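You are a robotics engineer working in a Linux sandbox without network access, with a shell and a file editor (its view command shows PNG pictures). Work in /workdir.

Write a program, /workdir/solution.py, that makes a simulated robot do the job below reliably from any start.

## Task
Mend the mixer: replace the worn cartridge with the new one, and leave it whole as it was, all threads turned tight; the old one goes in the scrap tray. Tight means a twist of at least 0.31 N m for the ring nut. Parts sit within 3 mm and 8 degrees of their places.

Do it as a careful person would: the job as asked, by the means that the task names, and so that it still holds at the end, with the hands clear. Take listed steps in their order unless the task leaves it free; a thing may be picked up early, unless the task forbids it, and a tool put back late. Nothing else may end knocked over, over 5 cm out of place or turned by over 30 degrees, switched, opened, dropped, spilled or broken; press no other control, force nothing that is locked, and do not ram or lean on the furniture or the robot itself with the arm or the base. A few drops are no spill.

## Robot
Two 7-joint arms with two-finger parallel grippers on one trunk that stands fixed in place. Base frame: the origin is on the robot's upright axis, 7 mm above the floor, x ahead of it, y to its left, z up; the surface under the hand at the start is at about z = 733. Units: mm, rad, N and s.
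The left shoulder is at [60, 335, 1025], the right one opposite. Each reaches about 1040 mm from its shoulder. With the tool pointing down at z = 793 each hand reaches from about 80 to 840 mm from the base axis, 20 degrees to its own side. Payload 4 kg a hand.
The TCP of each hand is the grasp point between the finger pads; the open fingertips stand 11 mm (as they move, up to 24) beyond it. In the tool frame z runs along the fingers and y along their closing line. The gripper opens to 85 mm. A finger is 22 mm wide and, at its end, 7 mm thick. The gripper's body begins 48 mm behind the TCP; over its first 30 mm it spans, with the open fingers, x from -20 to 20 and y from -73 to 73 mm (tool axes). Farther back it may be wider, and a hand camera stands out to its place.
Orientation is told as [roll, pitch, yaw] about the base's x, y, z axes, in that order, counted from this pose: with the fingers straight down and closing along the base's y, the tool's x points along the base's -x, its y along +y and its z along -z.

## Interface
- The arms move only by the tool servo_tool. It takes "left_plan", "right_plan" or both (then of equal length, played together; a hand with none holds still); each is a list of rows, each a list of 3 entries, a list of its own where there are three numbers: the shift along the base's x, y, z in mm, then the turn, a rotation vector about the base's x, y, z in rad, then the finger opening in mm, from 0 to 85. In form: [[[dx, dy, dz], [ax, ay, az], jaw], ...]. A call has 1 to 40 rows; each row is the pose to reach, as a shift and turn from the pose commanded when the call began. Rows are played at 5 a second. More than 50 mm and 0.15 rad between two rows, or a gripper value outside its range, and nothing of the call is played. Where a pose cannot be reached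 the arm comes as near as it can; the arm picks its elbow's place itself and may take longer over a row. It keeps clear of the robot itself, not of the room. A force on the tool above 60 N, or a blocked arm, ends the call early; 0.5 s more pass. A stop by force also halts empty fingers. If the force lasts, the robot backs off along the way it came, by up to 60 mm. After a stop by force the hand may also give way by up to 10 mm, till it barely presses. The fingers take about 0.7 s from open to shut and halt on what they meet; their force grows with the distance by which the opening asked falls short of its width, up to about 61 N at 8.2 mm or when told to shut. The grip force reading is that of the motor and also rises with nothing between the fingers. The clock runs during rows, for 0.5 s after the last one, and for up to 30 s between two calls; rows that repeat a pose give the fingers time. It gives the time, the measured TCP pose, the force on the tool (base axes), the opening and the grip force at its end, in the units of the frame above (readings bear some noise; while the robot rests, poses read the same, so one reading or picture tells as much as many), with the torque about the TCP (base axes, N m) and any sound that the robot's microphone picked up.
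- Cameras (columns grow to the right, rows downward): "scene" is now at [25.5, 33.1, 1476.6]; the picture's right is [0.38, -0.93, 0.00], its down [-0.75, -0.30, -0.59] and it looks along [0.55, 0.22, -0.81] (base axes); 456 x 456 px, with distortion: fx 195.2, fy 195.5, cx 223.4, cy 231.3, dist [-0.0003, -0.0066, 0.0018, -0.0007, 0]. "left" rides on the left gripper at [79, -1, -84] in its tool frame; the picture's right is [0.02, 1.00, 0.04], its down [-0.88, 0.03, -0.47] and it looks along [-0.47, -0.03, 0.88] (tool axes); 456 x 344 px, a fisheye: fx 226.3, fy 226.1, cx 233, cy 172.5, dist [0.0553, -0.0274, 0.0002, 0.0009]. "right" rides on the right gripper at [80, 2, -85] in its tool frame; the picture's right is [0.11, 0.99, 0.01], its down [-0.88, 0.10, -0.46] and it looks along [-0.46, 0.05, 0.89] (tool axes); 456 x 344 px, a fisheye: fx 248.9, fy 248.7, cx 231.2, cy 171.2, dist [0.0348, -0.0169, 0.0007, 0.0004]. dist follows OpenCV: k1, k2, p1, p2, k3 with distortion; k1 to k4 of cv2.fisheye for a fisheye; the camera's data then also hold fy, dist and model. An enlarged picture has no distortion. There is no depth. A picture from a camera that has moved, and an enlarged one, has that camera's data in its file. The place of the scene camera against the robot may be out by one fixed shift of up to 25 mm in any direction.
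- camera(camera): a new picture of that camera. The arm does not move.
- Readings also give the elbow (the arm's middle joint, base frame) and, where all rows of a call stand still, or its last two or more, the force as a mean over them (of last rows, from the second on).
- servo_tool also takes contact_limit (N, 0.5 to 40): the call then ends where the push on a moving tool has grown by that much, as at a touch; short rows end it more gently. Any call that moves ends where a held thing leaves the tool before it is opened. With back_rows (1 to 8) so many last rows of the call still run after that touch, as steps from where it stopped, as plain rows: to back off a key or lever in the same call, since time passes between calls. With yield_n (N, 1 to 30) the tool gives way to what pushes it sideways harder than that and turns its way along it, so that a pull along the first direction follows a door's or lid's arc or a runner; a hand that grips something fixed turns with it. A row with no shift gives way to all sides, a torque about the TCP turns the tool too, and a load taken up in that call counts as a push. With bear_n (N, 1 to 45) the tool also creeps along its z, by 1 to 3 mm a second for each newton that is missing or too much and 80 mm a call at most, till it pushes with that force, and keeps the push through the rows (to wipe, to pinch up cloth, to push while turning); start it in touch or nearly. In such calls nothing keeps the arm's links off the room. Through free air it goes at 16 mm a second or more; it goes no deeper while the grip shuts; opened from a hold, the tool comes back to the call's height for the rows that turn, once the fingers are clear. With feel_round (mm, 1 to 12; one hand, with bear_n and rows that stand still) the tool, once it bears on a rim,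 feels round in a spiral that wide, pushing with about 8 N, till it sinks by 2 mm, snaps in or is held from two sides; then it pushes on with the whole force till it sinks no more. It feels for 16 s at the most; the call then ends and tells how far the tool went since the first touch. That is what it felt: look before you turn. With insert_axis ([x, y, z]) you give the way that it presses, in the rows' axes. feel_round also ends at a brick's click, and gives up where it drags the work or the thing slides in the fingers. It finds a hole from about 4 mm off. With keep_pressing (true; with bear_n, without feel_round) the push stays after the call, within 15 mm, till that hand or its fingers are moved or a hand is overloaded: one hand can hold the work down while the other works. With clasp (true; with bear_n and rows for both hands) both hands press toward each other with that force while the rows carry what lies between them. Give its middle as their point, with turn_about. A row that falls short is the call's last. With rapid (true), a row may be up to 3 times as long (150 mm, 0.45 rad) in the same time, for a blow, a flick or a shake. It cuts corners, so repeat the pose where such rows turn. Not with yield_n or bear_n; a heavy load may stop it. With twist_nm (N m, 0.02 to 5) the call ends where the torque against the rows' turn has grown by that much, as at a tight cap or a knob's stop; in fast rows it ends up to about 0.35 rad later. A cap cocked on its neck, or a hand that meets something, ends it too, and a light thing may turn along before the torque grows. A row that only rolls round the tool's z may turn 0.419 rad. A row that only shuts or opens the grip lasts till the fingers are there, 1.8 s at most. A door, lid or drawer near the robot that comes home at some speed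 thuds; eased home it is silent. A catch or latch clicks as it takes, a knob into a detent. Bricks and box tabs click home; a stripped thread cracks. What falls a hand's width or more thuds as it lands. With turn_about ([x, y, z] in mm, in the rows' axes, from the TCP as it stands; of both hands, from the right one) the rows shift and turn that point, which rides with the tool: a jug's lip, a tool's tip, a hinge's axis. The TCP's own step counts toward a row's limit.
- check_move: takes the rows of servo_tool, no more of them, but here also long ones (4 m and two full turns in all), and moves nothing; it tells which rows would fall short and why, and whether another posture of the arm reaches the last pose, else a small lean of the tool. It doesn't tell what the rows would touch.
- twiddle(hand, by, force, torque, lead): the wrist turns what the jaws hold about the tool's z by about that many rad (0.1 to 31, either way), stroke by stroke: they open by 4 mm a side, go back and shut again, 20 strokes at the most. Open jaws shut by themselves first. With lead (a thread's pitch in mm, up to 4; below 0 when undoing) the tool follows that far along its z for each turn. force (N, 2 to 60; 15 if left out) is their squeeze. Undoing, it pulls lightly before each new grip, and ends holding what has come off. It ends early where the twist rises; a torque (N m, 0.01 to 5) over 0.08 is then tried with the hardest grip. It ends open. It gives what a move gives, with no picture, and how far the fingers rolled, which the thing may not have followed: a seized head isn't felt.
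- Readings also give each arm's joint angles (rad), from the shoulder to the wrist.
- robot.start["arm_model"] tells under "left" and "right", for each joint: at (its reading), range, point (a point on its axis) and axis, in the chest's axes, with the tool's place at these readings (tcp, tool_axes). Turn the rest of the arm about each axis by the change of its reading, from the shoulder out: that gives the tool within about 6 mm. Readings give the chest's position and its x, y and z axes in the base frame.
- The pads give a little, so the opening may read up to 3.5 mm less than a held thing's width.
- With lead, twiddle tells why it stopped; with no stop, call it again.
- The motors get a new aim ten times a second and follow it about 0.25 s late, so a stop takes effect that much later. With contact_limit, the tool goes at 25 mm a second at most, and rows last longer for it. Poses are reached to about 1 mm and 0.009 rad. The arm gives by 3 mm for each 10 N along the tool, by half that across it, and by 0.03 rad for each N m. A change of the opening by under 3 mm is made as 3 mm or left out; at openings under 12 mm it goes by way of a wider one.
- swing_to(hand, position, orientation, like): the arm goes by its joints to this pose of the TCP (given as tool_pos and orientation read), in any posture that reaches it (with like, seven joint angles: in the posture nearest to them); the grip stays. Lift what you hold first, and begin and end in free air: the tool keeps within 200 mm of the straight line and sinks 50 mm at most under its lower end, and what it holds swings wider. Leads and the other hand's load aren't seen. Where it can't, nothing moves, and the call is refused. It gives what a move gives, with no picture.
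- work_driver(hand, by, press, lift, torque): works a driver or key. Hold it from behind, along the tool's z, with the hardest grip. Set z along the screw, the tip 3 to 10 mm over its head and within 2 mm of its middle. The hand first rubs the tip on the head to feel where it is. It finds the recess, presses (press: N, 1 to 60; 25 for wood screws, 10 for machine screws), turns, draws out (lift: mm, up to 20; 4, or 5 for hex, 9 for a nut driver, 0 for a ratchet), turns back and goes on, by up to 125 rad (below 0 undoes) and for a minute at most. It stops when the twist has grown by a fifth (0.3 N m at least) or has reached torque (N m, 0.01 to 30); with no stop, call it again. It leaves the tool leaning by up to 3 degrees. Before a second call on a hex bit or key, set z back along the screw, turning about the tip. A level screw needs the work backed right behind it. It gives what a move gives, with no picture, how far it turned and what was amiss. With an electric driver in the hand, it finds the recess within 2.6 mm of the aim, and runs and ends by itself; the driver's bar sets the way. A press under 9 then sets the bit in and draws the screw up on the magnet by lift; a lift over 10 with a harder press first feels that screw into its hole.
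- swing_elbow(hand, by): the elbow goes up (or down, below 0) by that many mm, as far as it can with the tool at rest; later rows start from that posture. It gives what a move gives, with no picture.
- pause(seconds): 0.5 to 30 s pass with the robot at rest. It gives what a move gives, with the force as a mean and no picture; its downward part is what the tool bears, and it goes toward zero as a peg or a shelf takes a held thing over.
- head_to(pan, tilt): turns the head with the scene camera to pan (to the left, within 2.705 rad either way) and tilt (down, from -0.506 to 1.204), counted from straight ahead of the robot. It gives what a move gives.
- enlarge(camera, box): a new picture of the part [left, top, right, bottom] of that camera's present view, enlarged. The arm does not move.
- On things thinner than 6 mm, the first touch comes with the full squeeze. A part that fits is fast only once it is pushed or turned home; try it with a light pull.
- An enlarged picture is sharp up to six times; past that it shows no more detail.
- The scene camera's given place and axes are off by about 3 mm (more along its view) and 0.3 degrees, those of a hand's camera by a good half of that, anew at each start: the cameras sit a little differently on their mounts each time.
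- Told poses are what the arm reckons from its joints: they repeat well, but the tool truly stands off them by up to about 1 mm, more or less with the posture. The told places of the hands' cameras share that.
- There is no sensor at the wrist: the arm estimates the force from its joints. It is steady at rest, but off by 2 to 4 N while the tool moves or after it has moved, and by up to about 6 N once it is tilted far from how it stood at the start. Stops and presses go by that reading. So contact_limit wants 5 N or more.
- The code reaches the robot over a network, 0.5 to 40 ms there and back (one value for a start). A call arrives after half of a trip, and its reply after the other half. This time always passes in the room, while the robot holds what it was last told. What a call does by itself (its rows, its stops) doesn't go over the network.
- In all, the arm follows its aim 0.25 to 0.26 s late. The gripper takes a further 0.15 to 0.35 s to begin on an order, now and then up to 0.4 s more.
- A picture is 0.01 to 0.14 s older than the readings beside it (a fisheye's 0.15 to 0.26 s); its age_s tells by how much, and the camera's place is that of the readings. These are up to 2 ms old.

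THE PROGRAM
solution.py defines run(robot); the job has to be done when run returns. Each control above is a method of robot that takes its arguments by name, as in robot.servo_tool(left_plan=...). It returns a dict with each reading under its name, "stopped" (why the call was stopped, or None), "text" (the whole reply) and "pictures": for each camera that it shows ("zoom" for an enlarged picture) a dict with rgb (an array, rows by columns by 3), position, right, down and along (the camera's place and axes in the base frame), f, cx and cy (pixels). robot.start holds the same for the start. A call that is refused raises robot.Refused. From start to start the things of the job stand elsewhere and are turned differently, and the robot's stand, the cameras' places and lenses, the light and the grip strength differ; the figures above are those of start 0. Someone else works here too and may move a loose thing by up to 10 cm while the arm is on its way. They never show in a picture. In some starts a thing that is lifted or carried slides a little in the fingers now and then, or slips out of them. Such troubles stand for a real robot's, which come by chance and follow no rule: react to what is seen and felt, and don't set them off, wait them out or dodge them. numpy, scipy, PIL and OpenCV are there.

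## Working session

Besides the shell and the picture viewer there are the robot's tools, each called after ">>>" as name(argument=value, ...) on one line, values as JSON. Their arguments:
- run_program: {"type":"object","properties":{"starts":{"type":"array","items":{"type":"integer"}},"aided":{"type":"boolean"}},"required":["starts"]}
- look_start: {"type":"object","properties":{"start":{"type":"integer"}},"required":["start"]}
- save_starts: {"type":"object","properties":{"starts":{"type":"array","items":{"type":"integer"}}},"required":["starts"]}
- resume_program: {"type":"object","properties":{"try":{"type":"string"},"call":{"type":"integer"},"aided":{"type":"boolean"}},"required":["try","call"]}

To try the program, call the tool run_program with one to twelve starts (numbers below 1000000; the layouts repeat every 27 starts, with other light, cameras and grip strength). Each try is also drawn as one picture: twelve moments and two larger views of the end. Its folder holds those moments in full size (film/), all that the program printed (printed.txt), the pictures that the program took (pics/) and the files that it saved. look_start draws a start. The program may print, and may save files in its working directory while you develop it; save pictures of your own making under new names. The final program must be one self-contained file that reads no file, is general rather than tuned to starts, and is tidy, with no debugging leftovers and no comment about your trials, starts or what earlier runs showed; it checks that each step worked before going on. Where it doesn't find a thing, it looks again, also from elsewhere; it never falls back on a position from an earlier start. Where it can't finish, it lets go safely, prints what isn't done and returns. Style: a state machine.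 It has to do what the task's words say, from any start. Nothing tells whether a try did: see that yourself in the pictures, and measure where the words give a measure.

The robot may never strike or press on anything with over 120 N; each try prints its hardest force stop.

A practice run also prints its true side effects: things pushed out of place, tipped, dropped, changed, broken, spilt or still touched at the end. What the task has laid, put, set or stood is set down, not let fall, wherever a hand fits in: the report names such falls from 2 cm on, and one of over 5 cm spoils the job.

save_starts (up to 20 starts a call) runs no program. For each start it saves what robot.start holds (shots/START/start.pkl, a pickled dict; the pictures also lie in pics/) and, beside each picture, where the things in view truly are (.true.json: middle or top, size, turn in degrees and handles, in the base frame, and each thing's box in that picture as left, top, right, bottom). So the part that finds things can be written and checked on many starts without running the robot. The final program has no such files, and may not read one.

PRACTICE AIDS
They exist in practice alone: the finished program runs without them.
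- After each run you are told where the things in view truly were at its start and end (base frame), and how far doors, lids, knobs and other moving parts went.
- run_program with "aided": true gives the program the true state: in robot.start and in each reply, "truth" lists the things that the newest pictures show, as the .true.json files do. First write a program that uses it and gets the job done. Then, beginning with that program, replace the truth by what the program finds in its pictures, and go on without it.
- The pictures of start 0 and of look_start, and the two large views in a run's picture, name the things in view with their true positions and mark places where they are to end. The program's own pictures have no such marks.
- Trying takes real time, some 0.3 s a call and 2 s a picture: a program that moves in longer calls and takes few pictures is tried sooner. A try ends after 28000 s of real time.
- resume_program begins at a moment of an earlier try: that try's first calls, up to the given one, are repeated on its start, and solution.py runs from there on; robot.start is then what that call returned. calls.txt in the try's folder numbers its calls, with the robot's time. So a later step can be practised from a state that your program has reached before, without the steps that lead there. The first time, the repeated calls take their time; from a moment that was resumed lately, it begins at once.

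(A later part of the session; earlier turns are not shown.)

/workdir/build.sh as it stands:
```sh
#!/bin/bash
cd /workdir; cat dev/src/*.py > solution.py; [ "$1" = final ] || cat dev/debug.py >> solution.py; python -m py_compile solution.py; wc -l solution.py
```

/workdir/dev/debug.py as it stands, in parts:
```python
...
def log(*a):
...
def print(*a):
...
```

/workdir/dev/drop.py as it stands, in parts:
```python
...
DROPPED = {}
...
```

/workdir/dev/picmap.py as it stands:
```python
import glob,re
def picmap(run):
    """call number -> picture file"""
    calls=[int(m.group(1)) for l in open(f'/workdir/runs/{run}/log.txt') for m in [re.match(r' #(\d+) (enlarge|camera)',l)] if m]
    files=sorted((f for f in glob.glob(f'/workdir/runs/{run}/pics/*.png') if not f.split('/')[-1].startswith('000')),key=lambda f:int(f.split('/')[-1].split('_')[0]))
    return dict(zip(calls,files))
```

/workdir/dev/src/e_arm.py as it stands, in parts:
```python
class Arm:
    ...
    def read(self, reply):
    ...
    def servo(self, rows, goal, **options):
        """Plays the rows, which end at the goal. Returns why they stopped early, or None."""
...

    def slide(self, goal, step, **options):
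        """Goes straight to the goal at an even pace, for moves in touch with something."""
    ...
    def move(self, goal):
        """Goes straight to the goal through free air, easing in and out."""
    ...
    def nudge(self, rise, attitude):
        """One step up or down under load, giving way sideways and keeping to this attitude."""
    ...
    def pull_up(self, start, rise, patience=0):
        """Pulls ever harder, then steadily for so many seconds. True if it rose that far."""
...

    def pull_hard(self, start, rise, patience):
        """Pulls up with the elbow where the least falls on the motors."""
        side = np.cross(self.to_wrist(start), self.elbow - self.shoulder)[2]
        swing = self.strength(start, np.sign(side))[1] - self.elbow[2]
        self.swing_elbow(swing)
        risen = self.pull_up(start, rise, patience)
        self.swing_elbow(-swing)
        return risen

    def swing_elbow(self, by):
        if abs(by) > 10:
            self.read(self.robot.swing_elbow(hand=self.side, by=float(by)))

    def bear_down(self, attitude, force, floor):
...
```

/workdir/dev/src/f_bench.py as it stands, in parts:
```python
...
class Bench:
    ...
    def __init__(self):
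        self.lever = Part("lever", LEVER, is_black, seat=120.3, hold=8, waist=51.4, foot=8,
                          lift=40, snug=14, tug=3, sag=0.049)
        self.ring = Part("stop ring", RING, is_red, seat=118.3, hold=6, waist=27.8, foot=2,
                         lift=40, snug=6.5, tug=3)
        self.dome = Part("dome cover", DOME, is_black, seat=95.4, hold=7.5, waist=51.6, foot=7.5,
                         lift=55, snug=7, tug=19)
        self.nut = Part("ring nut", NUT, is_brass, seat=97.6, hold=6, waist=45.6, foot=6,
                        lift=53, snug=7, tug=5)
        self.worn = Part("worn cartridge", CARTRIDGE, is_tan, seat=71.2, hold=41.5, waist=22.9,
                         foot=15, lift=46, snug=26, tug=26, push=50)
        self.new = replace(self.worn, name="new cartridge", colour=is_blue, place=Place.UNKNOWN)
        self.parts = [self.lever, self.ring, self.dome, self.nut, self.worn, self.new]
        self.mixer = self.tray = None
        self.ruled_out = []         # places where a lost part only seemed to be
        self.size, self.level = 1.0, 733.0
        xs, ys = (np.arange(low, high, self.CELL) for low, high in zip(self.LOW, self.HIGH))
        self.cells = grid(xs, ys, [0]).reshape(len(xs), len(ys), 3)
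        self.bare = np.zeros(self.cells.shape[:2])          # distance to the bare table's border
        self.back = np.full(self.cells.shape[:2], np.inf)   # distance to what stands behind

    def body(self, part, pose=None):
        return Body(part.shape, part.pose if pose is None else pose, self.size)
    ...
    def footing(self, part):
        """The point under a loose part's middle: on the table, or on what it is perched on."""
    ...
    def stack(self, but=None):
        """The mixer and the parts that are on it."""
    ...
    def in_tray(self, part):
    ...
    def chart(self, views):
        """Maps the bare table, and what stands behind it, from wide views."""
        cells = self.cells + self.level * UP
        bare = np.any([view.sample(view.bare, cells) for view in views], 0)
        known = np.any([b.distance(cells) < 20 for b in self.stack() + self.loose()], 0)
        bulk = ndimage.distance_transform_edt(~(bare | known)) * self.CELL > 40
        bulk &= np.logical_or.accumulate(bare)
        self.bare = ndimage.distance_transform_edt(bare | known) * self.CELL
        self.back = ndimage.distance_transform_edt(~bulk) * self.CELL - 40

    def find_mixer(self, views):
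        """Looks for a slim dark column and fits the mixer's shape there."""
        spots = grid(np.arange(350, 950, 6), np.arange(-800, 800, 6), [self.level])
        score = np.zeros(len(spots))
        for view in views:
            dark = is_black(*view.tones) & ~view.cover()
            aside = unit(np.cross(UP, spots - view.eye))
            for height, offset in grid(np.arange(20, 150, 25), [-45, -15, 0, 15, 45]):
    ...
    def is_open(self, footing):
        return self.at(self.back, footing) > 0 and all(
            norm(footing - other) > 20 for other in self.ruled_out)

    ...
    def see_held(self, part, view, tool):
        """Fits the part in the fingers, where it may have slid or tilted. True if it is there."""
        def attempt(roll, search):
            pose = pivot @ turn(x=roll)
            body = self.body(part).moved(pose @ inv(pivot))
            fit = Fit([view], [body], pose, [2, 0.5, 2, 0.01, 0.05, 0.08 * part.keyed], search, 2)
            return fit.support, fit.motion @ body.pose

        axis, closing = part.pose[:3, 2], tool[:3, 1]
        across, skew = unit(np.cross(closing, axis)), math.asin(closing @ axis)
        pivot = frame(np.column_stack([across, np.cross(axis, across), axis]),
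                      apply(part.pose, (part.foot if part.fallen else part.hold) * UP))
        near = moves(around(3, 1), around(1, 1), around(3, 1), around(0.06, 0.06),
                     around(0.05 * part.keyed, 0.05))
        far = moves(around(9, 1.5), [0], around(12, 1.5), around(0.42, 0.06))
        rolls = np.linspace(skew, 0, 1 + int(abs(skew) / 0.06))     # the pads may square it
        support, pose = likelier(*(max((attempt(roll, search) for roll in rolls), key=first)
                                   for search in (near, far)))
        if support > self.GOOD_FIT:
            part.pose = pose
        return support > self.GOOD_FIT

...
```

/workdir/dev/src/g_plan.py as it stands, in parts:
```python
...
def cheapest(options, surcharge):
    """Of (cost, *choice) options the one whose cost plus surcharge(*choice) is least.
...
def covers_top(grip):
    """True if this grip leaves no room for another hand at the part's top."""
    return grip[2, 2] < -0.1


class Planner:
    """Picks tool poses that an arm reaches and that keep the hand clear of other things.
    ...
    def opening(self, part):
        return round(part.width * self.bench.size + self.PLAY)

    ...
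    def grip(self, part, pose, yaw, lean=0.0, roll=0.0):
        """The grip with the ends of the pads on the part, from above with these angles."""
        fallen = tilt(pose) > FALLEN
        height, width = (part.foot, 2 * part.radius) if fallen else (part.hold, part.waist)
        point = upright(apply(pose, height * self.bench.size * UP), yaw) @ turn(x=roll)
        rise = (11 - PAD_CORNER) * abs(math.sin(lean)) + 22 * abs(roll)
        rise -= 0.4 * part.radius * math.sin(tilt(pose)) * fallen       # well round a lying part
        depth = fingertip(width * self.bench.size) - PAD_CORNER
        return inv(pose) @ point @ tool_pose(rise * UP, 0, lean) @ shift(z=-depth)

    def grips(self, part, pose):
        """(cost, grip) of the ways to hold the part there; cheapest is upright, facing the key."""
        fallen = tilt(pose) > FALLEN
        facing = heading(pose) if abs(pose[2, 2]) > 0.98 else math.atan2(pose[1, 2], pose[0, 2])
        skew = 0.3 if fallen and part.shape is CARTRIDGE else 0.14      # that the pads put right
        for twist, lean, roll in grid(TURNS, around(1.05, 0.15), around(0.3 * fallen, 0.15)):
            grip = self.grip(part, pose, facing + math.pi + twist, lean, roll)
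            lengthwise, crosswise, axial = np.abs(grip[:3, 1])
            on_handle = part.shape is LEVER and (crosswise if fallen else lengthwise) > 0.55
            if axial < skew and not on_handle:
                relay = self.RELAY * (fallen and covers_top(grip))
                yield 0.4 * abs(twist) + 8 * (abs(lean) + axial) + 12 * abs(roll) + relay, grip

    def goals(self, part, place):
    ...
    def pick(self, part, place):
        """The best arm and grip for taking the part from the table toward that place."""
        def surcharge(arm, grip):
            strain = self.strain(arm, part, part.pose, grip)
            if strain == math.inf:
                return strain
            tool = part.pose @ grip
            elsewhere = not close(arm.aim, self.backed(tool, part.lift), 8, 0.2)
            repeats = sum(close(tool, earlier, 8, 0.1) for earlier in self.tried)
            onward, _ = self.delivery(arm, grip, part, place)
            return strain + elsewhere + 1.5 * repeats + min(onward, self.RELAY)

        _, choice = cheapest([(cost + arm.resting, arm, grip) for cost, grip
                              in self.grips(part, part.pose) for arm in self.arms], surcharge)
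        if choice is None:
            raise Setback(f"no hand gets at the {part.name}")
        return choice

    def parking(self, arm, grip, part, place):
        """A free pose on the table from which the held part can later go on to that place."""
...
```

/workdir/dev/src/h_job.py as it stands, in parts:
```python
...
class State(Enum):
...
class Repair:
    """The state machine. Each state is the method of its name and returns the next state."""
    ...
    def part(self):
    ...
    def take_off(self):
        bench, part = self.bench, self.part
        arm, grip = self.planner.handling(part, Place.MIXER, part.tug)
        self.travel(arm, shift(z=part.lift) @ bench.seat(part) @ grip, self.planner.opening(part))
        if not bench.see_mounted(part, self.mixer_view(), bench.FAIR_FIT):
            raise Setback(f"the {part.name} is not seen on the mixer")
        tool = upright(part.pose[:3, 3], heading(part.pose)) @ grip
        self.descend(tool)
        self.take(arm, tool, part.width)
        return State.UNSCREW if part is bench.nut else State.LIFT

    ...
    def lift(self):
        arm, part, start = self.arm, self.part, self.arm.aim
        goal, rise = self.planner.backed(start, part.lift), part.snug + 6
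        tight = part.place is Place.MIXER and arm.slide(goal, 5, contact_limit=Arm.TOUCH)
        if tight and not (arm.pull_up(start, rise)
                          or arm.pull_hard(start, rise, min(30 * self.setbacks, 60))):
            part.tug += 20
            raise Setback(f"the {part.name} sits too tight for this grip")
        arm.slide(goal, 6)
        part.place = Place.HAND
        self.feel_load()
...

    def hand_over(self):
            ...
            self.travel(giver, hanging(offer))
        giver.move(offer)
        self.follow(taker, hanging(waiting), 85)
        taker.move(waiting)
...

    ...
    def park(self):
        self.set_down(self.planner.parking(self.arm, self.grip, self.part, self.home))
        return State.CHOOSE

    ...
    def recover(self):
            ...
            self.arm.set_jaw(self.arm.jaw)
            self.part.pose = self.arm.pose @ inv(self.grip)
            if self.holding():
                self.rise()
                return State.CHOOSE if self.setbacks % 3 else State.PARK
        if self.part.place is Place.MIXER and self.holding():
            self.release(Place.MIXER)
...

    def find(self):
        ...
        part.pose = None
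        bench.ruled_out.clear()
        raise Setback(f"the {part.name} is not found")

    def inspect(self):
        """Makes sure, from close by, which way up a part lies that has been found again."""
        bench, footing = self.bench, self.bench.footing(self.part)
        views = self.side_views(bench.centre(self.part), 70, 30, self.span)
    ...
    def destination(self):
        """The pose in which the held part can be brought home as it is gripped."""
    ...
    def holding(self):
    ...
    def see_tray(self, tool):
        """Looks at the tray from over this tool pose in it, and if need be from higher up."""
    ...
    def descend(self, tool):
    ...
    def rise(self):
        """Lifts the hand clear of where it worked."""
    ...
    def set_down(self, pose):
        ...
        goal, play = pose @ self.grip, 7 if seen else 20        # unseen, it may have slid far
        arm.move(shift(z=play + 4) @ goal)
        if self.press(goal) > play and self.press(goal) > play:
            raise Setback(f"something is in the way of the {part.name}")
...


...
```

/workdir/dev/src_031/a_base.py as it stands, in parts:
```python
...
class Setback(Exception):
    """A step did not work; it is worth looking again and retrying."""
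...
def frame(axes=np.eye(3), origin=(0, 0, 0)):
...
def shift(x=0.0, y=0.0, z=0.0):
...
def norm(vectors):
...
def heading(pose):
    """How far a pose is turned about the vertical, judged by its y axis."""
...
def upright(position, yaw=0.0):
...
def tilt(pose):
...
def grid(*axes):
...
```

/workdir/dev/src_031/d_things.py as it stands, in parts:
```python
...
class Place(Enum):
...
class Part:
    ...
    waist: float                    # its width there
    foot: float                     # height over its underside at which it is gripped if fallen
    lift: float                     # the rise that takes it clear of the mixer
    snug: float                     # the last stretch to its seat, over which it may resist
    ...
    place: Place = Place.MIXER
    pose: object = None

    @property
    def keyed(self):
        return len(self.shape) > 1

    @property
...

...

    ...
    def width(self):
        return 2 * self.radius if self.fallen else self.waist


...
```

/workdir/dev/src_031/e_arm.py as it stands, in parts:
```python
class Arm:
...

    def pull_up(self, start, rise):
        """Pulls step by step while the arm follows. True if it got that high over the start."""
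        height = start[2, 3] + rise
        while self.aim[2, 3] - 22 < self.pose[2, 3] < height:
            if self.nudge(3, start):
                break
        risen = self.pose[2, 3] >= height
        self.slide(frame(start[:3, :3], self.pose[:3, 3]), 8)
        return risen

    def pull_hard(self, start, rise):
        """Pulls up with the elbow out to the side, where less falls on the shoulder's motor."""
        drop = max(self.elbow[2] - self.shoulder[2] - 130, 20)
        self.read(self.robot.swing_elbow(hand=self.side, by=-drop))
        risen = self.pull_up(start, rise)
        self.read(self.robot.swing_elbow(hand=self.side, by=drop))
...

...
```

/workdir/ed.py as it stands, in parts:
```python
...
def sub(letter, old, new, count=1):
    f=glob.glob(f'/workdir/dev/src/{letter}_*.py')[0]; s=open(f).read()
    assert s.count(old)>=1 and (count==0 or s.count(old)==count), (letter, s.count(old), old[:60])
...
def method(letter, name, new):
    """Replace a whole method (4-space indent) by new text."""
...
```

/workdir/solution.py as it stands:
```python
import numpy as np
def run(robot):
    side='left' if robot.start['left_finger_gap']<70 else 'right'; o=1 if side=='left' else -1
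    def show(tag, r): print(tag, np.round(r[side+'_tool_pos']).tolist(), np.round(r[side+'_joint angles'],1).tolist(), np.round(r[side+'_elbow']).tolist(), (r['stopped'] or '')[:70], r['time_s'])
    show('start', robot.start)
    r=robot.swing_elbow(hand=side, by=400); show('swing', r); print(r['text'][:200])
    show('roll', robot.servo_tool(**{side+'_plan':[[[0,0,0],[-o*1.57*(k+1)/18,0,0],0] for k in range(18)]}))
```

```bash
cd /workdir; cp -r dev/src dev/src_035; cat ed.py; cat > tmp/e1.py <<'E'
import sys; sys.path.insert(0,'/workdir')
from ed import *
method('e','pull_up','''    def pull_up(self, start, rise):
        """Pulls ever harder, then twists to and fro while that helps. True if it rose that far."""
        height, stuck = start[2, 3] + rise, False
        while self.pose[2, 3] < height and not stuck:
            before = self.pose[2, 3]
            if self.aim[2, 3] < before + 23:
                stuck = self.nudge(3, start)
            else:
                rows = [[[0, 0, 0], [0, 0, angle], 0] for angle in (0.1, 0, -0.1, 0) * 4]
                stuck = self.servo(rows, self.aim) or self.pose[2, 3] < before + 1
        risen = self.pose[2, 3] >= height
        self.slide(frame(start[:3, :3], self.pose[:3, 3]), 8)
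        return risen
''')
sub('e','def pull_hard(self, start, rise, patience):','def pull_hard(self, start, rise):')
sub('e','self.pull_up(start, rise, patience)','self.pull_up(start, rise)')
sub('e','''        if abs(by) > 10:
            self.read(self.robot.swing_elbow(hand=self.side, by=float(by)))''','''        if abs(by) > 10:
            with suppress(self.robot.Refused):
                self.read(self.robot.swing_elbow(hand=self.side, by=float(by)))''')
sub('h','''        if tight and not (arm.pull_up(start, rise)
                          or arm.pull_hard(start, rise, min(30 * self.setbacks, 60))):''','''        if tight and not (arm.pull_up(start, rise) or arm.pull_hard(start, rise)):''')
sub('h','''        tool = upright(part.pose[:3, 3], heading(part.pose)) @ grip
        self.descend(tool)''','''        higher = self.setbacks % 3 * 1.5        # a part that has come up a little looks seated
        tool = upright(part.pose[:3, 3] + higher * UP, heading(part.pose)) @ grip
        self.descend(tool)''')
sub('h','''        giver.move(offer)
''','''        giver.swing_elbow(400)                  # it sinks toward the table as the hand turns level
        giver.move(offer)
''')
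sub('h','''        bench, part = self.bench, self.part
        self.see_tray(self.destination() @ self.grip)
        self.set_down(self.destination())
        self.see_tray(part.pose @ self.grip)
''','''        bench, part, tool = self.bench, self.part, self.destination() @ self.grip
        self.see_tray(tool)
        self.set_down(self.destination())
        self.see_tray(tool)
''')
sub('h','''            self.part.pose = self.arm.pose @ inv(self.grip)
            if self.holding():
                self.rise()
                return State.CHOOSE if self.setbacks % 3 else State.PARK
''','''            if self.holding() or not self.arm.resting:
                self.part.pose = self.arm.pose @ inv(self.grip)
            if self.holding():
                self.rise()
                return State.CHOOSE if self.setbacks % 3 else State.PARK
''')
sub('h','''        self.set_down(self.planner.parking(self.arm, self.grip, self.part, self.home))
        return State.CHOOSE''','''        pose = self.planner.parking(self.arm, self.grip, self.part, self.home)
        self.bench.use_up(pose)
        self.set_down(pose)
        return State.CHOOSE''')
sub('h','''        arm.move(shift(z=play + 4) @ goal)
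''','''        arm.slide(shift(z=play + 4) @ goal, 5, contact_limit=10)
''')
sub('f','''        self.back = np.full(self.cells.shape[:2], np.inf)   # distance to what stands behind
''','''        self.back = np.full(self.cells.shape[:2], np.inf)   # distance to what stands behind
        self.outline = cv2.convexHull(grid(*zip(self.LOW, self.HIGH)).astype(np.int32))
''')
sub('f','''        self.back = ndimage.distance_transform_edt(~bulk) * self.CELL - 40
''','''        self.back = ndimage.distance_transform_edt(~bulk) * self.CELL - 40
        label, _ = ndimage.label(self.bare > 10)
        table = self.cells[label == self.at(label, self.mixer[:3, 3])]
        self.outline = cv2.convexHull(table[:, :2].astype(np.int32))

    def use_up(self, pose):
        """Takes this place off the bare table, so that a retry goes elsewhere."""
        self.bare = np.minimum(self.bare, norm(self.cells[..., :2] - pose[:2, 3]))
''')
sub('f','''        return self.at(self.back, footing) > 0 and all(
''','''        on_table = cv2.pointPolygonTest(self.outline, tuple(footing[:2]), False) > 0
        return on_table and self.at(self.back, footing) > 0 and all(
''')
E
python tmp/e1.py; ./build.sh; python - <<'E'
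import cv2,numpy as np
LOW, HIGH = np.array([200, -1100]), np.array([1200, 1100])
g=np.stack(np.meshgrid(*zip(LOW,HIGH), indexing="ij"), -1).reshape(-1, 2)
h=cv2.convexHull(g.astype(np.int32)); f=np.array([500.5,3,733]); print(cv2.pointPolygonTest(h,tuple(f[:2]),False))
t=np.random.randint(0,100,(50,3)); print(cv2.convexHull(t[:, :2].astype(np.int32)).shape)
E
```

```text
import glob
def sub(letter, old, new, count=1):
    f=glob.glob(f'/workdir/dev/src/{letter}_*.py')[0]; s=open(f).read()
    assert s.count(old)>=1 and (count==0 or s.count(old)==count), (letter, s.count(old), old[:60])
    open(f,'w').write(s.replace(old,new))
def method(letter, name, new):
    """Replace a whole method (4-space indent) by new text."""
    import re
    f=glob.glob(f'/workdir/dev/src/{letter}_*.py')[0]; s=open(f).read()
    m=re.search(r'^    def '+name+r'\(.*?\n(?=\n+(?:    (?:def|@|#)|\S|\Z))', s, re.S|re.M)
    assert m, name
    open(f,'w').write(s[:m.start()]+new.lstrip('\n')+s[m.end():] if new else s[:m.start()]+s[m.end()+1:])
2150 solution.py
1.0
(13, 1, 2)
```

```bash
cd /workdir; p() { ls runs/035_start$1/fit_*.jpg | awk -F'fit_' -v n=$2 '{if ($2+0<=n) f=$0} END{print f}'; }; python - <<'E'
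import sys; sys.path.insert(0,'/workdir/dev')
from picmap import picmap
import subprocess
fs=[]
for r,n in (('135',419),('165',416),('167',372),('145',72),('166',664),('164',211)):
    m=picmap('035_start'+r); k=sorted(c for c in m if c<=n)[-2:]; fs+=[m[c] for c in k]
subprocess.run(['python','mont.py','tmp/m.png','6','0.55',*fs])
E
```

```text
(no output)
```

View /workdir/tmp/m.png

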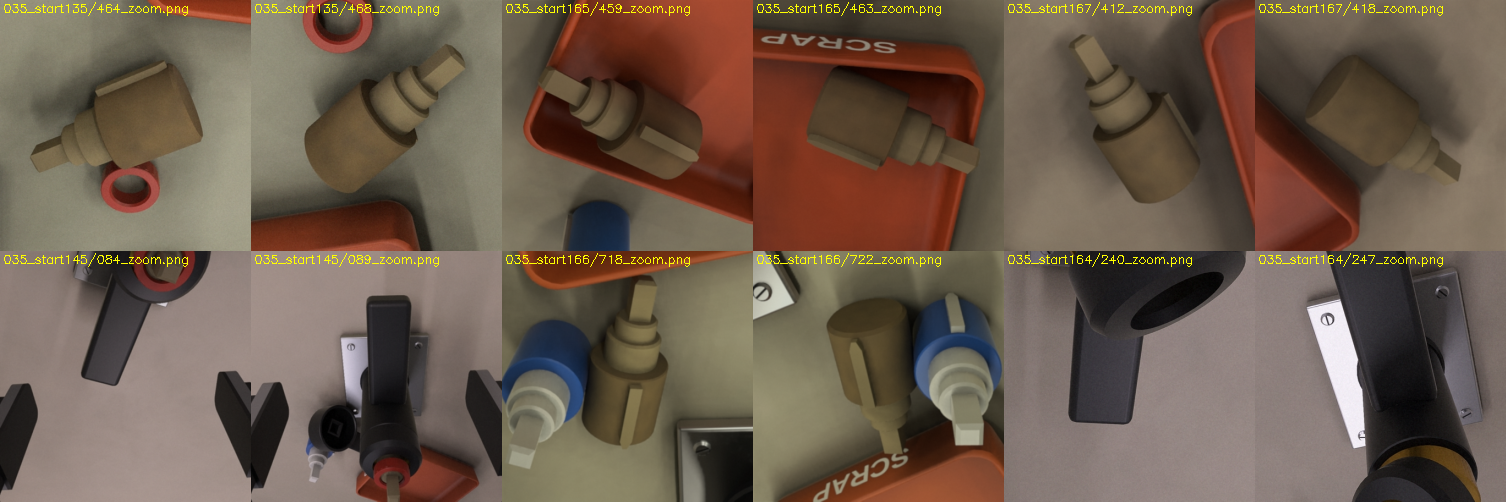

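```bash
cd /workdir; cat > tmp/e2.py <<'E'
import sys; sys.path.insert(0,'/workdir')
from ed import *
sub('d','''    foot: float                     # height over its underside at which it is gripped if fallen
''','''    feet: list                      # such heights and widths for when it has fallen, best first
''')
sub('d','''    pose: object = None

''','''    pose: object = None

    def __post_init__(self):
        self.foot, self.girth = self.feet[0]

''')
sub('d','return 2 * self.radius if self.fallen else self.waist','return self.girth if self.fallen else self.waist')
s=open('/workdir/dev/src/f_bench.py').read()
a=s.index('        self.lever = Part('); b=s.index('        self.new = replace(')
s=s[:a]+'''        self.lever = Part("lever", LEVER, is_black, seat=120.3, hold=8, waist=51.4,
                          feet=[(8, 51.4)], lift=40, snug=14, tug=3, sag=0.049)
        self.ring = Part("stop ring", RING, is_red, seat=118.3, hold=6, waist=27.8,
                         feet=[(2, 27.8)], lift=40, snug=6.5, tug=3)
        self.dome = Part("dome cover", DOME, is_black, seat=95.4, hold=7.5, waist=51.6,
                         feet=[(7.5, 51.6)], lift=55, snug=7, tug=19)
        self.nut = Part("ring nut", NUT, is_brass, seat=97.6, hold=6, waist=45.6,
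                        feet=[(6, 45.6)], lift=53, snug=7, tug=5)
        self.worn = Part("worn cartridge", CARTRIDGE, is_tan, seat=71.2, hold=41.5, waist=22.9,
                         feet=[(15, 33.4), (48, 22.9), (35.2, 70.4)], lift=46, snug=26, tug=21,
                         push=50)
'''+s[b:]
open('/workdir/dev/src/f_bench.py','w').write(s)
sub('f','''        axis, closing = part.pose[:3, 2], tool[:3, 1]
''','''        axis, closing = part.pose[:3, 2], tool[:3, 1]
        if abs(closing @ axis) > 0.7:
            return False            # held end to end, only to be laid down again
''')
sub('g','return grip[2, 2] < -0.1','return grip[2, 2] < -0.1 or grip[2, 3] > 25')
sub('g','return round(part.width * self.bench.size + self.PLAY)','return min(round(part.width * self.bench.size + self.PLAY), 85)')
sub('g','(part.foot, 2 * part.radius) if fallen','(part.foot, part.girth) if fallen')
sub('g','''rise -= 0.4 * part.radius * math.sin(tilt(pose)) * fallen       # well''','''rise -= 0.2 * min(width, 2 * part.radius) * math.sin(tilt(pose)) * fallen   # well''')
sub('g','''   # well round a lying part''','''   # past its axis''')
sub('g','''            on_handle = part.shape is LEVER and (crosswise if fallen else lengthwise) > 0.55
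            if axial < skew and not on_handle:
                relay = self.RELAY * (fallen and covers_top(grip))
                yield 0.4 * abs(twist) + 8 * (abs(lean) + axial) + 12 * abs(roll) + relay, grip
''','''            skew = math.hypot(lengthwise, crosswise) if end_to_end else axial
            on_handle = part.shape is LEVER and (crosswise if fallen else lengthwise) > 0.55
            if skew < slack and not on_handle:
                relay = self.RELAY * (fallen and covers_top(grip))
                yield 0.4 * abs(twist) + 8 * (abs(lean) + skew) + 12 * abs(roll) + relay, grip
''')
sub('g','''        skew = 0.3 if fallen and part.shape is CARTRIDGE else 0.14      # that the pads put right
''','''        end_to_end = fallen and part.girth > 3 * part.radius
        slack = 0.3 if fallen and part.shape is CARTRIDGE and not end_to_end else 0.14
''')
sub('g','''        _, choice = cheapest([(cost + arm.resting, arm, grip) for cost, grip
                              in self.grips(part, part.pose) for arm in self.arms], surcharge)
        if choice is None:
            raise Setback(f"no hand gets at the {part.name}")
        return choice
''','''        for foot in part.feet:
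            part.foot, part.girth = foot
            _, choice = cheapest([(cost + arm.resting, arm, grip) for cost, grip
                                  in self.grips(part, part.pose) for arm in self.arms], surcharge)
            if choice:
                return choice
        raise Setback(f"no hand gets at the {part.name}")
''')
E
python tmp/e2.py; ./build.sh; sed -n 1,60p dev/cases.py; cat dev/off.py | head -40
```

```text
2160 solution.py
import sys,re; sys.path.insert(0,'/workdir/dev')
from off import *; from picmap import picmap
ATTR={'lever':'lever','stop ring':'ring','dome cover':'dome','ring nut':'nut','worn cartridge':'worn','new cartridge':'new'}
def state_at(G,run,call):
    """bench as far as the log tells it"""
    b=G['Bench'](); T={}
    for l in open(f'/workdir/runs/{run}/log.txt'):
        m=re.match(r' +fit see_mixer.* at \[(.*?)\] yaw (\S+)',l)
        if m: b.mixer=G['upright'](list(map(float,m.group(1).split())),np.radians(float(m.group(2))))
        m=re.match(r' +T scrap tray \[(.*?)\] (\S+)',l)
        if m: T=(list(map(float,m.group(1).split(','))),float(m.group(2)))
        m=re.match(r'== (\w+) (.*) call (\d+).*size (\S+) level (\S+)',l)
        if m:
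            b.size,b.level=float(m.group(4)),float(m.group(5)); part=getattr(b,ATTR[m.group(2)])
            if m.group(1)=='lift': part.place=G['Place'].UNKNOWN
            if m.group(1)=='let_go': part.place=G['Place'].MIXER
            if int(m.group(3))>=call: break
    if T: b.tray=G['Body'](G['tray_shape'](142,110),G['upright']((*T[0][:2],b.level),np.radians(T[1])))
    return b,part
def views_after(G,run,call,n):
    pm=picmap(run); return [G['View'](pic(pm[k])) for k in [k for k in pm if k>call][:n]]
def aim(view,z):
    d=view.pose[:3,:3]@np.append((view.size/2-view.centre)/view.focal,1); return view.eye+d*(z-view.eye[2])/d[2]
def views_after(G,run,call,n):
    pm=picmap(run); vs=[G['View'](pic(pm[k])) for k in [k for k in pm if k>call][:n]]
    t=np.median([G['View'](pic(f)).table for f in [f for k,f in pm.items() if 8<k<=call+9 and 'zoom' in f][:12]],0)
    for v in vs:
        if not v.fisheye: v.table=t
    return vs
"""offline helpers"""
import glob, json, pickle, sys, time
def load_src(*names):
    g={}
    for f in sorted(glob.glob('/workdir/dev/src/*.py')):
        if not names or f.split('/')[-1][0] in names[0]:
            exec(compile(open(f).read(),f,'exec'),g)
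    return g
import numpy as np, cv2
np.set_printoptions(precision=2,suppress=True,linewidth=160)
def pic(f):
    f=glob.glob(f)[0]
    z={k:(np.array(v) if isinstance(v,list) else v) for k,v in json.load(open(f[:-4]+'.json')).items()}; z['rgb']=cv2.imread(f)[...,::-1]; return z
def draw(G, view, bodies, others=(), edges=False, k=1, text=''):
    im=(255*(view.rgb[...,::-1]/255)**0.65).astype(np.uint8).copy()
    if edges:
        place,w,near=view.edges
        for p in place[np.unique(near)]: im[int(round(min(p[1],im.shape[0]-1))),int(round(min(p[0],im.shape[1]-1)))]=(255,255,0)
    im=cv2.resize(im,None,fx=k,fy=k,interpolation=cv2.INTER_CUBIC)
    if bodies:
      for v,P,n,sc in G['Outline']([view],bodies,np.eye(4),others).samples:
        uv=v.project(P); way,w=v.match(uv,n)
        for p,d in zip(uv,np.linalg.norm(way,axis=1)):
            cv2.circle(im,tuple(np.rint(((p+.5)*k-.5)*8).astype(int)),9,(0,255,0) if d<max(1.5,0.35*sc) else (0,0,255),-1,cv2.LINE_AA,3)
    if text: cv2.putText(im,text,(3,14),0,0.45,(0,0,0),3); cv2.putText(im,text,(3,14),0,0.45,(0,255,255),1)
    return im
def sheet(ims,cols,f='/workdir/tmp/a.png',k=1):
    h=max(i.shape[0] for i in ims); w=max(i.shape[1] for i in ims)
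    M=np.zeros((-(-len(ims)//cols)*h,cols*w,3),np.uint8)
    for j,i in enumerate(ims): M[(j//cols)*h:(j//cols)*h+i.shape[0],(j%cols)*w:(j%cols)*w+i.shape[1]]=i
    cv2.imwrite(f,cv2.resize(M,None,fx=k,fy=k,interpolation=cv2.INTER_AREA) if k!=1 else M)
def refine(G, cases, make, p, sig, rounds=(1.2,0.9,0.7,0.5,0.4,0.4), show=True):
    """cases: dicts(views, key, pose, size, spread, others); make(p,key)->build. Joint fit of shape numbers p and the poses."""
    from scipy.spatial import cKDTree
    names=[k for k in p if sig.get(k,1)>0]; p0=dict(p); S=np.array([sig.get(k,1) for k in names])
    for c in cases: c.setdefault('gone',np.zeros(7))
    for tol in rounds:
        N=len(names)+7*len(cases); H=np.eye(N); b=np.zeros(N); b[:len(names)]=np.array([p0[k]-p[k] for k in names])/S
        for i,c in enumerate(cases):
            sp=np.append(c['spread'],np.zeros(7-len(c['spread']))); o=len(names)+7*i
```

```bash
cd /workdir; cat > tmp/e3.py <<'E'
import sys; sys.path.insert(0,'/workdir')
from ed import *
sub('h','''        bench.ruled_out.clear()
        return State.PICK_UP
''','''        bench.ruled_out.clear()
        if self.home is Place.TRAY and self.setbacks > 3 and bench.in_tray(self.part):
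            self.part.place = Place.TRAY        # it cannot be laid anew, but is where it belongs
            return State.CHOOSE
        return State.PICK_UP
''')
E
python tmp/e3.py; cat >> dev/drop.py <<'E'
_pick, _lift = Planner.pick, Repair.lift
def _p(s, part, place):
    if not (FEET and part.fallen and part.shape is CARTRIDGE) or 'lifted' + part.name in DROPPED: return _pick(s, part, place)
    k = DROPPED.setdefault('k' + part.name, DROPPED['rng'].choice([1, 2])); feet = part.feet; part.feet = [feet[k]] + feet
    try: return _pick(s, part, place)
    finally: part.feet = feet; log('FOOT', part.foot)
def _l(s):
    if s.part.fallen: DROPPED['lifted' + s.part.name] = 1
    return _lift(s)
Planner.pick, Repair.lift, FEET = _p, _l, 0
E
./build.sh; cat dev/drop.py >> solution.py; echo "SEED=2; WHICH='cartridge'; DIST=(30,200); FEET=1" >> solution.py
```

```text
2163 solution.py
```

>>> run_program(starts=[142,145,166,82,111,162,168,170,171,172,173,174], aided=true)

```text
start 142: the program ran to its end; ended at 653 s after 376 calls; force stops 0; side effects: mixer worn was dropped, not set down; picture: runs/040_start142/film.png
truly, at the start (base frame, mm): new cartridge middle [544.0, -267.0, 783.0], turned -64.0 degrees; mixer lever middle [666.0, -293.0, 884.0], turned -84.0 degrees; dome cover middle [669.0, -324.0, 855.0], turned -84.0 degrees; scrap tray top [633.0, -523.0, 749.0], turned -65.0 degrees; scrap tray middle [633.0, -523.0, 759.0], turned -65.0 degrees
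truly, at the end (base frame, mm): new cartridge middle [670.0, -326.0, 857.0], turned -84.0 degrees; stop ring middle [641.0, -190.0, 750.0], turned -73.0 degrees; mixer lever middle [516.0, -388.0, 761.0], turned -84.0 degrees; ring nut middle [520.0, -120.0, 753.0], turned 120.0 degrees; dome cover middle [480.0, -201.0, 756.0], turned -84.0 degrees; worn cartridge middle [632.0, -513.0, 765.0], turned 179.0 degrees; scrap tray top [633.0, -523.0, 749.0], turned -65.0 degrees; scrap tray middle [633.0, -523.0, 759.0], turned -65.0 degrees
mended

start 145: the program ran to its end; ended at 655 s after 359 calls; force stops 0; side effects: none; picture: runs/040_start145/film.png
truly, at the start (base frame, mm): new cartridge middle [604.0, 321.0, 779.0], turned 75.0 degrees; mixer lever middle [686.0, 381.0, 879.0], turned -93.0 degrees; dome cover middle [684.0, 350.0, 850.0], turned -93.0 degrees; scrap tray top [722.0, 160.0, 746.0], turned -125.0 degrees
truly, at the end (base frame, mm): new cartridge middle [684.0, 349.0, 852.0], turned -94.0 degrees; stop ring middle [560.0, 239.0, 747.0], turned -93.0 degrees; mixer lever middle [562.0, 451.0, 758.0], turned -93.0 degrees; ring nut middle [480.0, 219.0, 749.0], turned 150.0 degrees; dome cover middle [481.0, 340.0, 753.0], turned -94.0 degrees; worn cartridge middle [726.0, 166.0, 764.0], turned 135.0 degrees; scrap tray top [722.0, 160.0, 746.0], turned -125.0 degrees
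mended

start 166: the program ran to its end; ended at 612 s after 348 calls; force stops 0; side effects: none; picture: runs/040_start166/film.png
truly, at the start (base frame, mm): new cartridge middle [698.0, 134.0, 779.0], turned 69.0 degrees; mixer lever middle [600.0, 260.0, 874.0], turned -91.0 degrees; dome cover middle [600.0, 230.0, 847.0], turned -91.0 degrees; scrap tray top [642.0, 12.0, 748.0], turned -172.0 degrees
truly, at the end (base frame, mm): new cartridge middle [600.0, 229.0, 848.0], turned -91.0 degrees; stop ring middle [480.0, 179.0, 748.0], turned -90.0 degrees; mixer lever middle [480.0, 310.0, 759.0], turned -91.0 degrees; ring nut middle [463.0, 100.0, 751.0], turned 114.0 degrees; dome cover middle [580.0, 420.0, 754.0], turned -90.0 degrees; worn cartridge middle [647.0, -4.0, 763.0], turned -159.0 degrees; scrap tray top [644.0, 6.0, 748.0], turned -172.0 degrees
mended

start 82: the program ran to its end; ended at 743 s after 456 calls; force stops 0; side effects: none; picture: runs/040_start82/film.png
truly, at the start (base frame, mm): new cartridge middle [731.0, 19.0, 783.0], turned -36.0 degrees; mixer lever middle [691.0, 154.0, 880.0], turned -87.0 degrees; dome cover middle [692.0, 124.0, 852.0], turned -87.0 degrees; scrap tray top [699.0, -256.0, 752.0], turned -137.0 degrees
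truly, at the end (base frame, mm): new cartridge middle [693.0, 122.0, 853.0], turned -87.0 degrees; stop ring middle [580.0, 19.0, 752.0], turned -87.0 degrees; mixer lever middle [553.0, 158.0, 763.0], turned -103.0 degrees; ring nut middle [502.0, 41.0, 754.0], turned -43.0 degrees; dome cover middle [641.0, 301.0, 758.0], turned -87.0 degrees; worn cartridge middle [553.0, -275.0, 763.0], turned -168.0 degrees; scrap tray top [699.0, -256.0, 752.0], turned -137.0 degrees
mended

start 111: the program ran to its end; ended at 681 s after 388 calls; force stops 0; side effects: none; picture: runs/040_start111/film.png
truly, at the start (base frame, mm): new cartridge middle [571.0, -33.0, 778.0], turned 13.0 degrees; mixer lever middle [701.0, 96.0, 874.0], turned -96.0 degrees; dome cover middle [698.0, 66.0, 847.0], turned -96.0 degrees; scrap tray top [581.0, -167.0, 747.0], turned -170.0 degrees; scrap tray middle [581.0, -167.0, 756.0], turned -170.0 degrees
truly, at the end (base frame, mm): new cartridge middle [698.0, 65.0, 848.0], turned -96.0 degrees; stop ring middle [531.0, 45.0, 748.0], turned -102.0 degrees; mixer lever middle [583.0, 149.0, 758.0], turned -95.0 degrees; ring nut middle [480.0, 100.0, 750.0], turned -54.0 degrees; dome cover middle [661.0, 259.0, 754.0], turned -96.0 degrees; worn cartridge middle [577.0, -175.0, 762.0], turned -31.0 degrees; scrap tray top [581.0, -167.0, 747.0], turned -170.0 degrees
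mended

start 162: the program ran to its end; ended at 638 s after 362 calls; force stops 0; side effects: none; picture: runs/040_start162/film.png
truly, at the start (base frame, mm): new cartridge middle [726.0, 388.0, 769.0], turned -31.0 degrees; mixer lever middle [646.0, 460.0, 868.0], turned -84.0 degrees; dome cover middle [649.0, 429.0, 840.0], turned -84.0 degrees; scrap tray top [511.0, 220.0, 737.0], turned -85.0 degrees
truly, at the end (base frame, mm): new cartridge middle [650.0, 427.0, 841.0], turned -84.0 degrees; stop ring middle [660.0, 300.0, 737.0], turned -84.0 degrees; mixer lever middle [517.0, 451.0, 748.0], turned -84.0 degrees; ring nut middle [479.0, 580.0, 740.0], turned 158.0 degrees; dome cover middle [580.0, 600.0, 743.0], turned -84.0 degrees; worn cartridge middle [508.0, 211.0, 752.0], turned -28.0 degrees; scrap tray top [511.0, 220.0, 737.0], turned -85.0 degrees
mended

start 168: the program ran to its end; ended at 649 s after 368 calls; force stops 0; side effects: mixer worn was dropped, not set down; picture: runs/040_start168/film.png
truly, at the start (base frame, mm): mixer lever middle [628.0, -72.0, 870.0], turned -84.0 degrees; dome cover middle [632.0, -103.0, 842.0], turned -84.0 degrees; scrap tray top [692.0, -292.0, 738.0], turned -44.0 degrees; scrap tray middle [692.0, -292.0, 747.0], turned -44.0 degrees
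truly, at the end (base frame, mm): new cartridge middle [632.0, -104.0, 843.0], turned -84.0 degrees; stop ring middle [520.0, -200.0, 738.0], turned -84.0 degrees; mixer lever middle [496.0, -68.0, 749.0], turned -84.0 degrees; ring nut middle [480.0, -280.0, 741.0], turned 122.0 degrees; dome cover middle [519.0, 60.0, 744.0], turned -83.0 degrees; worn cartridge middle [696.0, -303.0, 756.0], turned -165.0 degrees; scrap tray top [694.0, -294.0, 738.0], turned -44.0 degrees
mended

start 170: the program ran to its end; ended at 1360 s after 642 calls; force stops 0; side effects: mixer worn was dropped, not set down; picture: runs/040_start170/film.png
truly, at the start (base frame, mm): new cartridge middle [511.0, 18.0, 772.0], turned -30.0 degrees; mixer lever middle [726.0, 202.0, 869.0], turned -97.0 degrees; dome cover middle [723.0, 171.0, 841.0], turned -97.0 degrees; scrap tray top [766.0, -161.0, 740.0], turned -125.0 degrees
truly, at the end (base frame, mm): new cartridge middle [651.0, 186.0, 752.0], turned 136.0 degrees; stop ring middle [600.0, 80.0, 741.0], turned -97.0 degrees; mixer lever middle [599.0, 213.0, 752.0], turned -99.0 degrees; ring nut middle [521.0, 140.0, 743.0], turned 109.0 degrees; dome cover middle [620.0, 340.0, 747.0], turned -97.0 degrees; worn cartridge middle [658.0, 247.0, 752.0], turned -164.0 degrees; scrap tray top [766.0, -161.0, 740.0], turned -125.0 degrees
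mended

start 171: the program ran to its end; ended at 615 s after 358 calls; force stops 0; side effects: none; picture: runs/040_start171/film.png
truly, at the start (base frame, mm): new cartridge middle [475.0, 128.0, 776.0], turned -49.0 degrees; mixer lever middle [627.0, 143.0, 874.0], turned -92.0 degrees; dome cover middle [626.0, 112.0, 846.0], turned -92.0 degrees; scrap tray top [529.0, -93.0, 744.0], turned -111.0 degrees; scrap tray middle [529.0, -93.0, 754.0], turned -111.0 degrees
truly, at the end (base frame, mm): new cartridge middle [627.0, 110.0, 848.0], turned -93.0 degrees; stop ring middle [620.0, 299.0, 745.0], turned -93.0 degrees; mixer lever middle [521.0, 249.0, 756.0], turned -92.0 degrees; ring nut middle [620.0, 379.0, 747.0], turned 150.0 degrees; dome cover middle [440.0, 59.0, 751.0], turned -93.0 degrees; worn cartridge middle [529.0, -103.0, 762.0], turned 83.0 degrees; scrap tray top [529.0, -94.0, 744.0], turned -111.0 degrees
mended

start 172: the program ran to its end; ended at 721 s after 381 calls; force stops 0; side effects: mixer worn was dropped, not set down; picture: runs/040_start172/film.png
truly, at the start (base frame, mm): new cartridge middle [604.0, 321.0, 779.0], turned 75.0 degrees; mixer lever middle [686.0, 381.0, 879.0], turned -93.0 degrees; dome cover middle [684.0, 349.0, 850.0], turned -93.0 degrees; scrap tray top [722.0, 159.0, 746.0], turned -125.0 degrees
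truly, at the end (base frame, mm): new cartridge middle [684.0, 348.0, 852.0], turned -93.0 degrees; stop ring middle [561.0, 241.0, 747.0], turned -93.0 degrees; mixer lever middle [562.0, 452.0, 758.0], turned -93.0 degrees; ring nut middle [479.0, 214.0, 749.0], turned 148.0 degrees; dome cover middle [480.0, 340.0, 753.0], turned -93.0 degrees; worn cartridge middle [765.0, 164.0, 763.0], turned -132.0 degrees; scrap tray top [725.0, 163.0, 746.0], turned -125.0 degrees
mended

start 173: the program ran to its end; ended at 665 s after 371 calls; force stops 0; side effects: none; picture: runs/040_start173/film.png
truly, at the start (base frame, mm): new cartridge middle [624.0, 5.0, 776.0], turned 127.0 degrees; mixer lever middle [636.0, 112.0, 874.0], turned -94.0 degrees; dome cover middle [633.0, 82.0, 846.0], turned -94.0 degrees; scrap tray top [481.0, -77.0, 745.0], turned 80.0 degrees; scrap tray middle [481.0, -77.0, 755.0], turned 80.0 degrees
truly, at the end (base frame, mm): new cartridge middle [633.0, 80.0, 848.0], turned -94.0 degrees; stop ring middle [601.0, 259.0, 745.0], turned -95.0 degrees; mixer lever middle [500.0, 112.0, 756.0], turned -99.0 degrees; ring nut middle [661.0, 319.0, 747.0], turned -51.0 degrees; dome cover middle [500.0, 240.0, 751.0], turned -94.0 degrees; worn cartridge middle [476.0, -69.0, 761.0], turned -172.0 degrees; scrap tray top [481.0, -77.0, 745.0], turned 80.0 degrees
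mended

start 174: the program ran to its end; ended at 773 s after 445 calls; force stops 0; side effects: none; picture: runs/040_start174/film.png
truly, at the start (base frame, mm): new cartridge middle [659.0, 69.0, 768.0], turned -136.0 degrees; mixer lever middle [694.0, 225.0, 864.0], turned -88.0 degrees; dome cover middle [696.0, 195.0, 837.0], turned -88.0 degrees; scrap tray top [708.0, -160.0, 737.0], turned -53.0 degrees
truly, at the end (base frame, mm): new cartridge middle [696.0, 193.0, 838.0], turned -88.0 degrees; stop ring middle [560.0, 99.0, 737.0], turned -88.0 degrees; mixer lever middle [559.0, 230.0, 748.0], turned -87.0 degrees; ring nut middle [580.0, 20.0, 740.0], turned 116.0 degrees; dome cover middle [640.0, 360.0, 743.0], turned -97.0 degrees; worn cartridge middle [701.0, -162.0, 753.0], turned -77.0 degrees; scrap tray top [708.0, -160.0, 737.0], turned -53.0 degrees
mended
```

```bash
cd /workdir; python story.py 040 2>&1 | cut -c1-330; python pulls.py worn 040 | cut -c1-220; for d in runs/040*; do echo -n "${d: -3}:"; grep FOOT $d/log.txt | uniq | tr '\n' ' '; done; grep -c "leant\|leans" runs/040*/log.txt | grep -v ":0"
```

```text
040_start111 
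  DROP worn cartridge(621,-49,759, 90) insp@202(621,-49,759, 90) 
  DROP new cartridge(577,28,761, 90) insp@276(577,28,761, 90) HAND@319
040_start142 
  DROP worn cartridge(616,-535,765, 91) insp@197(616,-535,765, 91) 
  DROP new cartridge(570,-215,764, 90) insp@264(570,-215,764, 90) HAND@307
040_start145 
  DROP worn cartridge(708,314,768, 90) insp@183(708,314,768, 90) 
  DROP new cartridge(570,378,759, 90) insp@254(570,378,759, 90) HAND@276 [FIT: ~ catches over its seat@320]
040_start162 
  DROP worn cartridge(566,315,749, 90) insp@182(566,315,749, 90) 
  DROP new cartridge(737,458,749, 90) insp@247(737,458,749, 90) HAND@292
040_start166 
  DROP worn cartridge(628,117,759, 90) insp@191(628,117,759, 90) [FIT: stopped in row 16 (left hand): held thing left tool; @249] insp@259(796,255,759, 90) HAND@281
040_start168 
  DROP worn cartridge(722,-294,756, 90) insp@192(722,-294,756, 90) 
  DROP new cartridge(757,-71,752, 90) insp@256(757,-71,752, 90) HAND@301
040_start170 
  DROP worn cartridge(644,211,754, 90) insp@186(644,211,754, 90) [PICK_UP: ~ is not seen where it should be@195] insp@210(644,211,754, 90) [PICK_UP: ~ is not seen same way twice@220] insp@242(644,211,754, 90) " insp@273(644,211,754, 90) [PICK_UP: ~ is not seen where it should be@282] insp@300(644,211,754, 90) " insp@332(644,211,
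  DROP new cartridge(648,189,752, 90) insp@442(648,189,752, 90) [PICK_UP: fingers meet something over ~@451] insp@467(648,189,752, 90) " insp@493(651,187,752, 90) " insp@519(653,186,752, 90) " insp@544(654,185,752, 90) " insp@569(654,185,752, 90) " insp@595(652,186,752, 90) " insp@622(652,186,752, 90) " [LOST: LOST@640]
040_start171 
  DROP worn cartridge(601,-9,758, 90) insp@175(601,-9,758, 90) 
  DROP new cartridge(459,169,758, 90) insp@247(459,169,758, 90) HAND@292
040_start172 
  DROP worn cartridge(765,164,763, 90) insp@181(765,164,763, 90) [PICK_UP: no hand gets at ~@189] insp@196(765,164,763, 90) " insp@212(765,164,763, 90) " insp@229(765,164,763, 90) 
  DROP new cartridge(460,256,758, 90) insp@269(460,256,758, 90) HAND@312
040_start173 
  DROP worn cartridge(532,69,758, 90) insp@186(532,69,758, 90) 
  DROP new cartridge(646,-40,756, 90) insp@259(646,-40,756, 90) HAND@304
040_start174 
  DROP worn cartridge(492,68,748, 90) insp@259(492,68,748, 90) 
  DROP new cartridge(713,125,750, 90) insp@329(713,125,750, 90) HAND@374
040_start82 
  DROP worn cartridge(580,82,763, 90) insp@185(580,82,763, 90) [SCRAP: something is in way of ~@208] " [PARK: something is in way of ~@234] [SCRAP: something is in way of ~@243] " [PARK: something is in way of ~@269] [SCRAP: something is in way of ~@278] " [LOST: LOST@303] 
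  DROP new cartridge(650,14,763, 90) insp@342(650,14,763, 90) HAND@387
040_111 @168 r685 lean0.30: 0S 0 0(12N) 0(17N) 0(18N) 0(20N) 0(19N) 0(20N) 0(20N) 8(18N) 8(20N) 8(20N) 8(20N) 19(18N) 19(19N) 19(20N) 19(21N) 42 42 46
040_142 @164 r610 lean0.00: 0S 0(8N) 0(12N) -0(17N) 0(21N) 0(22N) 0(22N) 0(23N) 0(23N) 9(22N) 9(21N) 9(21N) 9(21N) 18(20N) 18(21N) 18(22N) 18(23N) 42 41 46
040_145 @153 r624 lean0.01: 0S 0(6N) 0(12N) 0(17N) 0(19N) 0(20N) 0(20N) 0(20N) 0(21N) 11(20N) 11(21N) 11(22N) 11(22N) 11(23N) 36 36 45
040_162 @151 r597 lean0.00: 1S 1 3(8N) 7(8N) 12(9N) 15(9N) 20 22 27 30 32 35 36 45
040_166 @160 r549 lean0.00: 0S 0(6N) 0(14N) 0(20N) 0(25N) 0(29N) 0(32N) 1(33N) 2(34N) 3(34N) 32 32 46
040_168 @164 r615 lean0.00: 3S 3 3(6N) 7(8N) 10(7N) 13(8N) 20 24 26 29 32 31 43
040_170 @159 r676 lean0.30: 1S 1(5N) 3(9N) 6(9N) 10(9N) 12(8N) 15(10N) 20(5N) 26 27 30 33 33 46
040_171 @151 r607 lean0.00: 0S 0(8N) 1(14N) 3(14N) 6(15N) 9(15N) 12(16N) 18(13N) 33 38 46
040_172 @155 r624 lean-0.00: 2S 2 3(8N) 8(7N) 10(8N) 13(7N) 20 23 26 29 32 32 44
040_173 @159 r624 lean-0.00: 4S 4 4 8(7N) 10(6N) 14(5N) 16 21 25 28 30 34 31 42
040_174 @226 r646 lean0.15: 0S 0 0(12N) 0(17N) 1(20N) 2(21N) 3(20N) 3(21N) 4(21N) 4(21N) 5(20N) 30 33 33 46
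040_82 @151 r661 lean0.30: 0S 0(8N) 0(16N) 0(20N) 0(23N) 0(25N) 0(24N) 0(24N) 0(25N) 10(24N) 11(24N) 11(23N) 11(24N) 11(23N) 38 38 48
111:FOOT 15 FOOT 35.2 142:FOOT 15 FOOT 48 145:FOOT 15 162:FOOT 48 166:FOOT 15 168:FOOT 15 FOOT 35.2 170:FOOT 35.2 FOOT 48 171:FOOT 48 FOOT 35.2 172:FOOT 35.2 FOOT 48 173:FOOT 15 FOOT 48 174:FOOT 35.2 t82:FOOT 35.2 FOOT 48 
```

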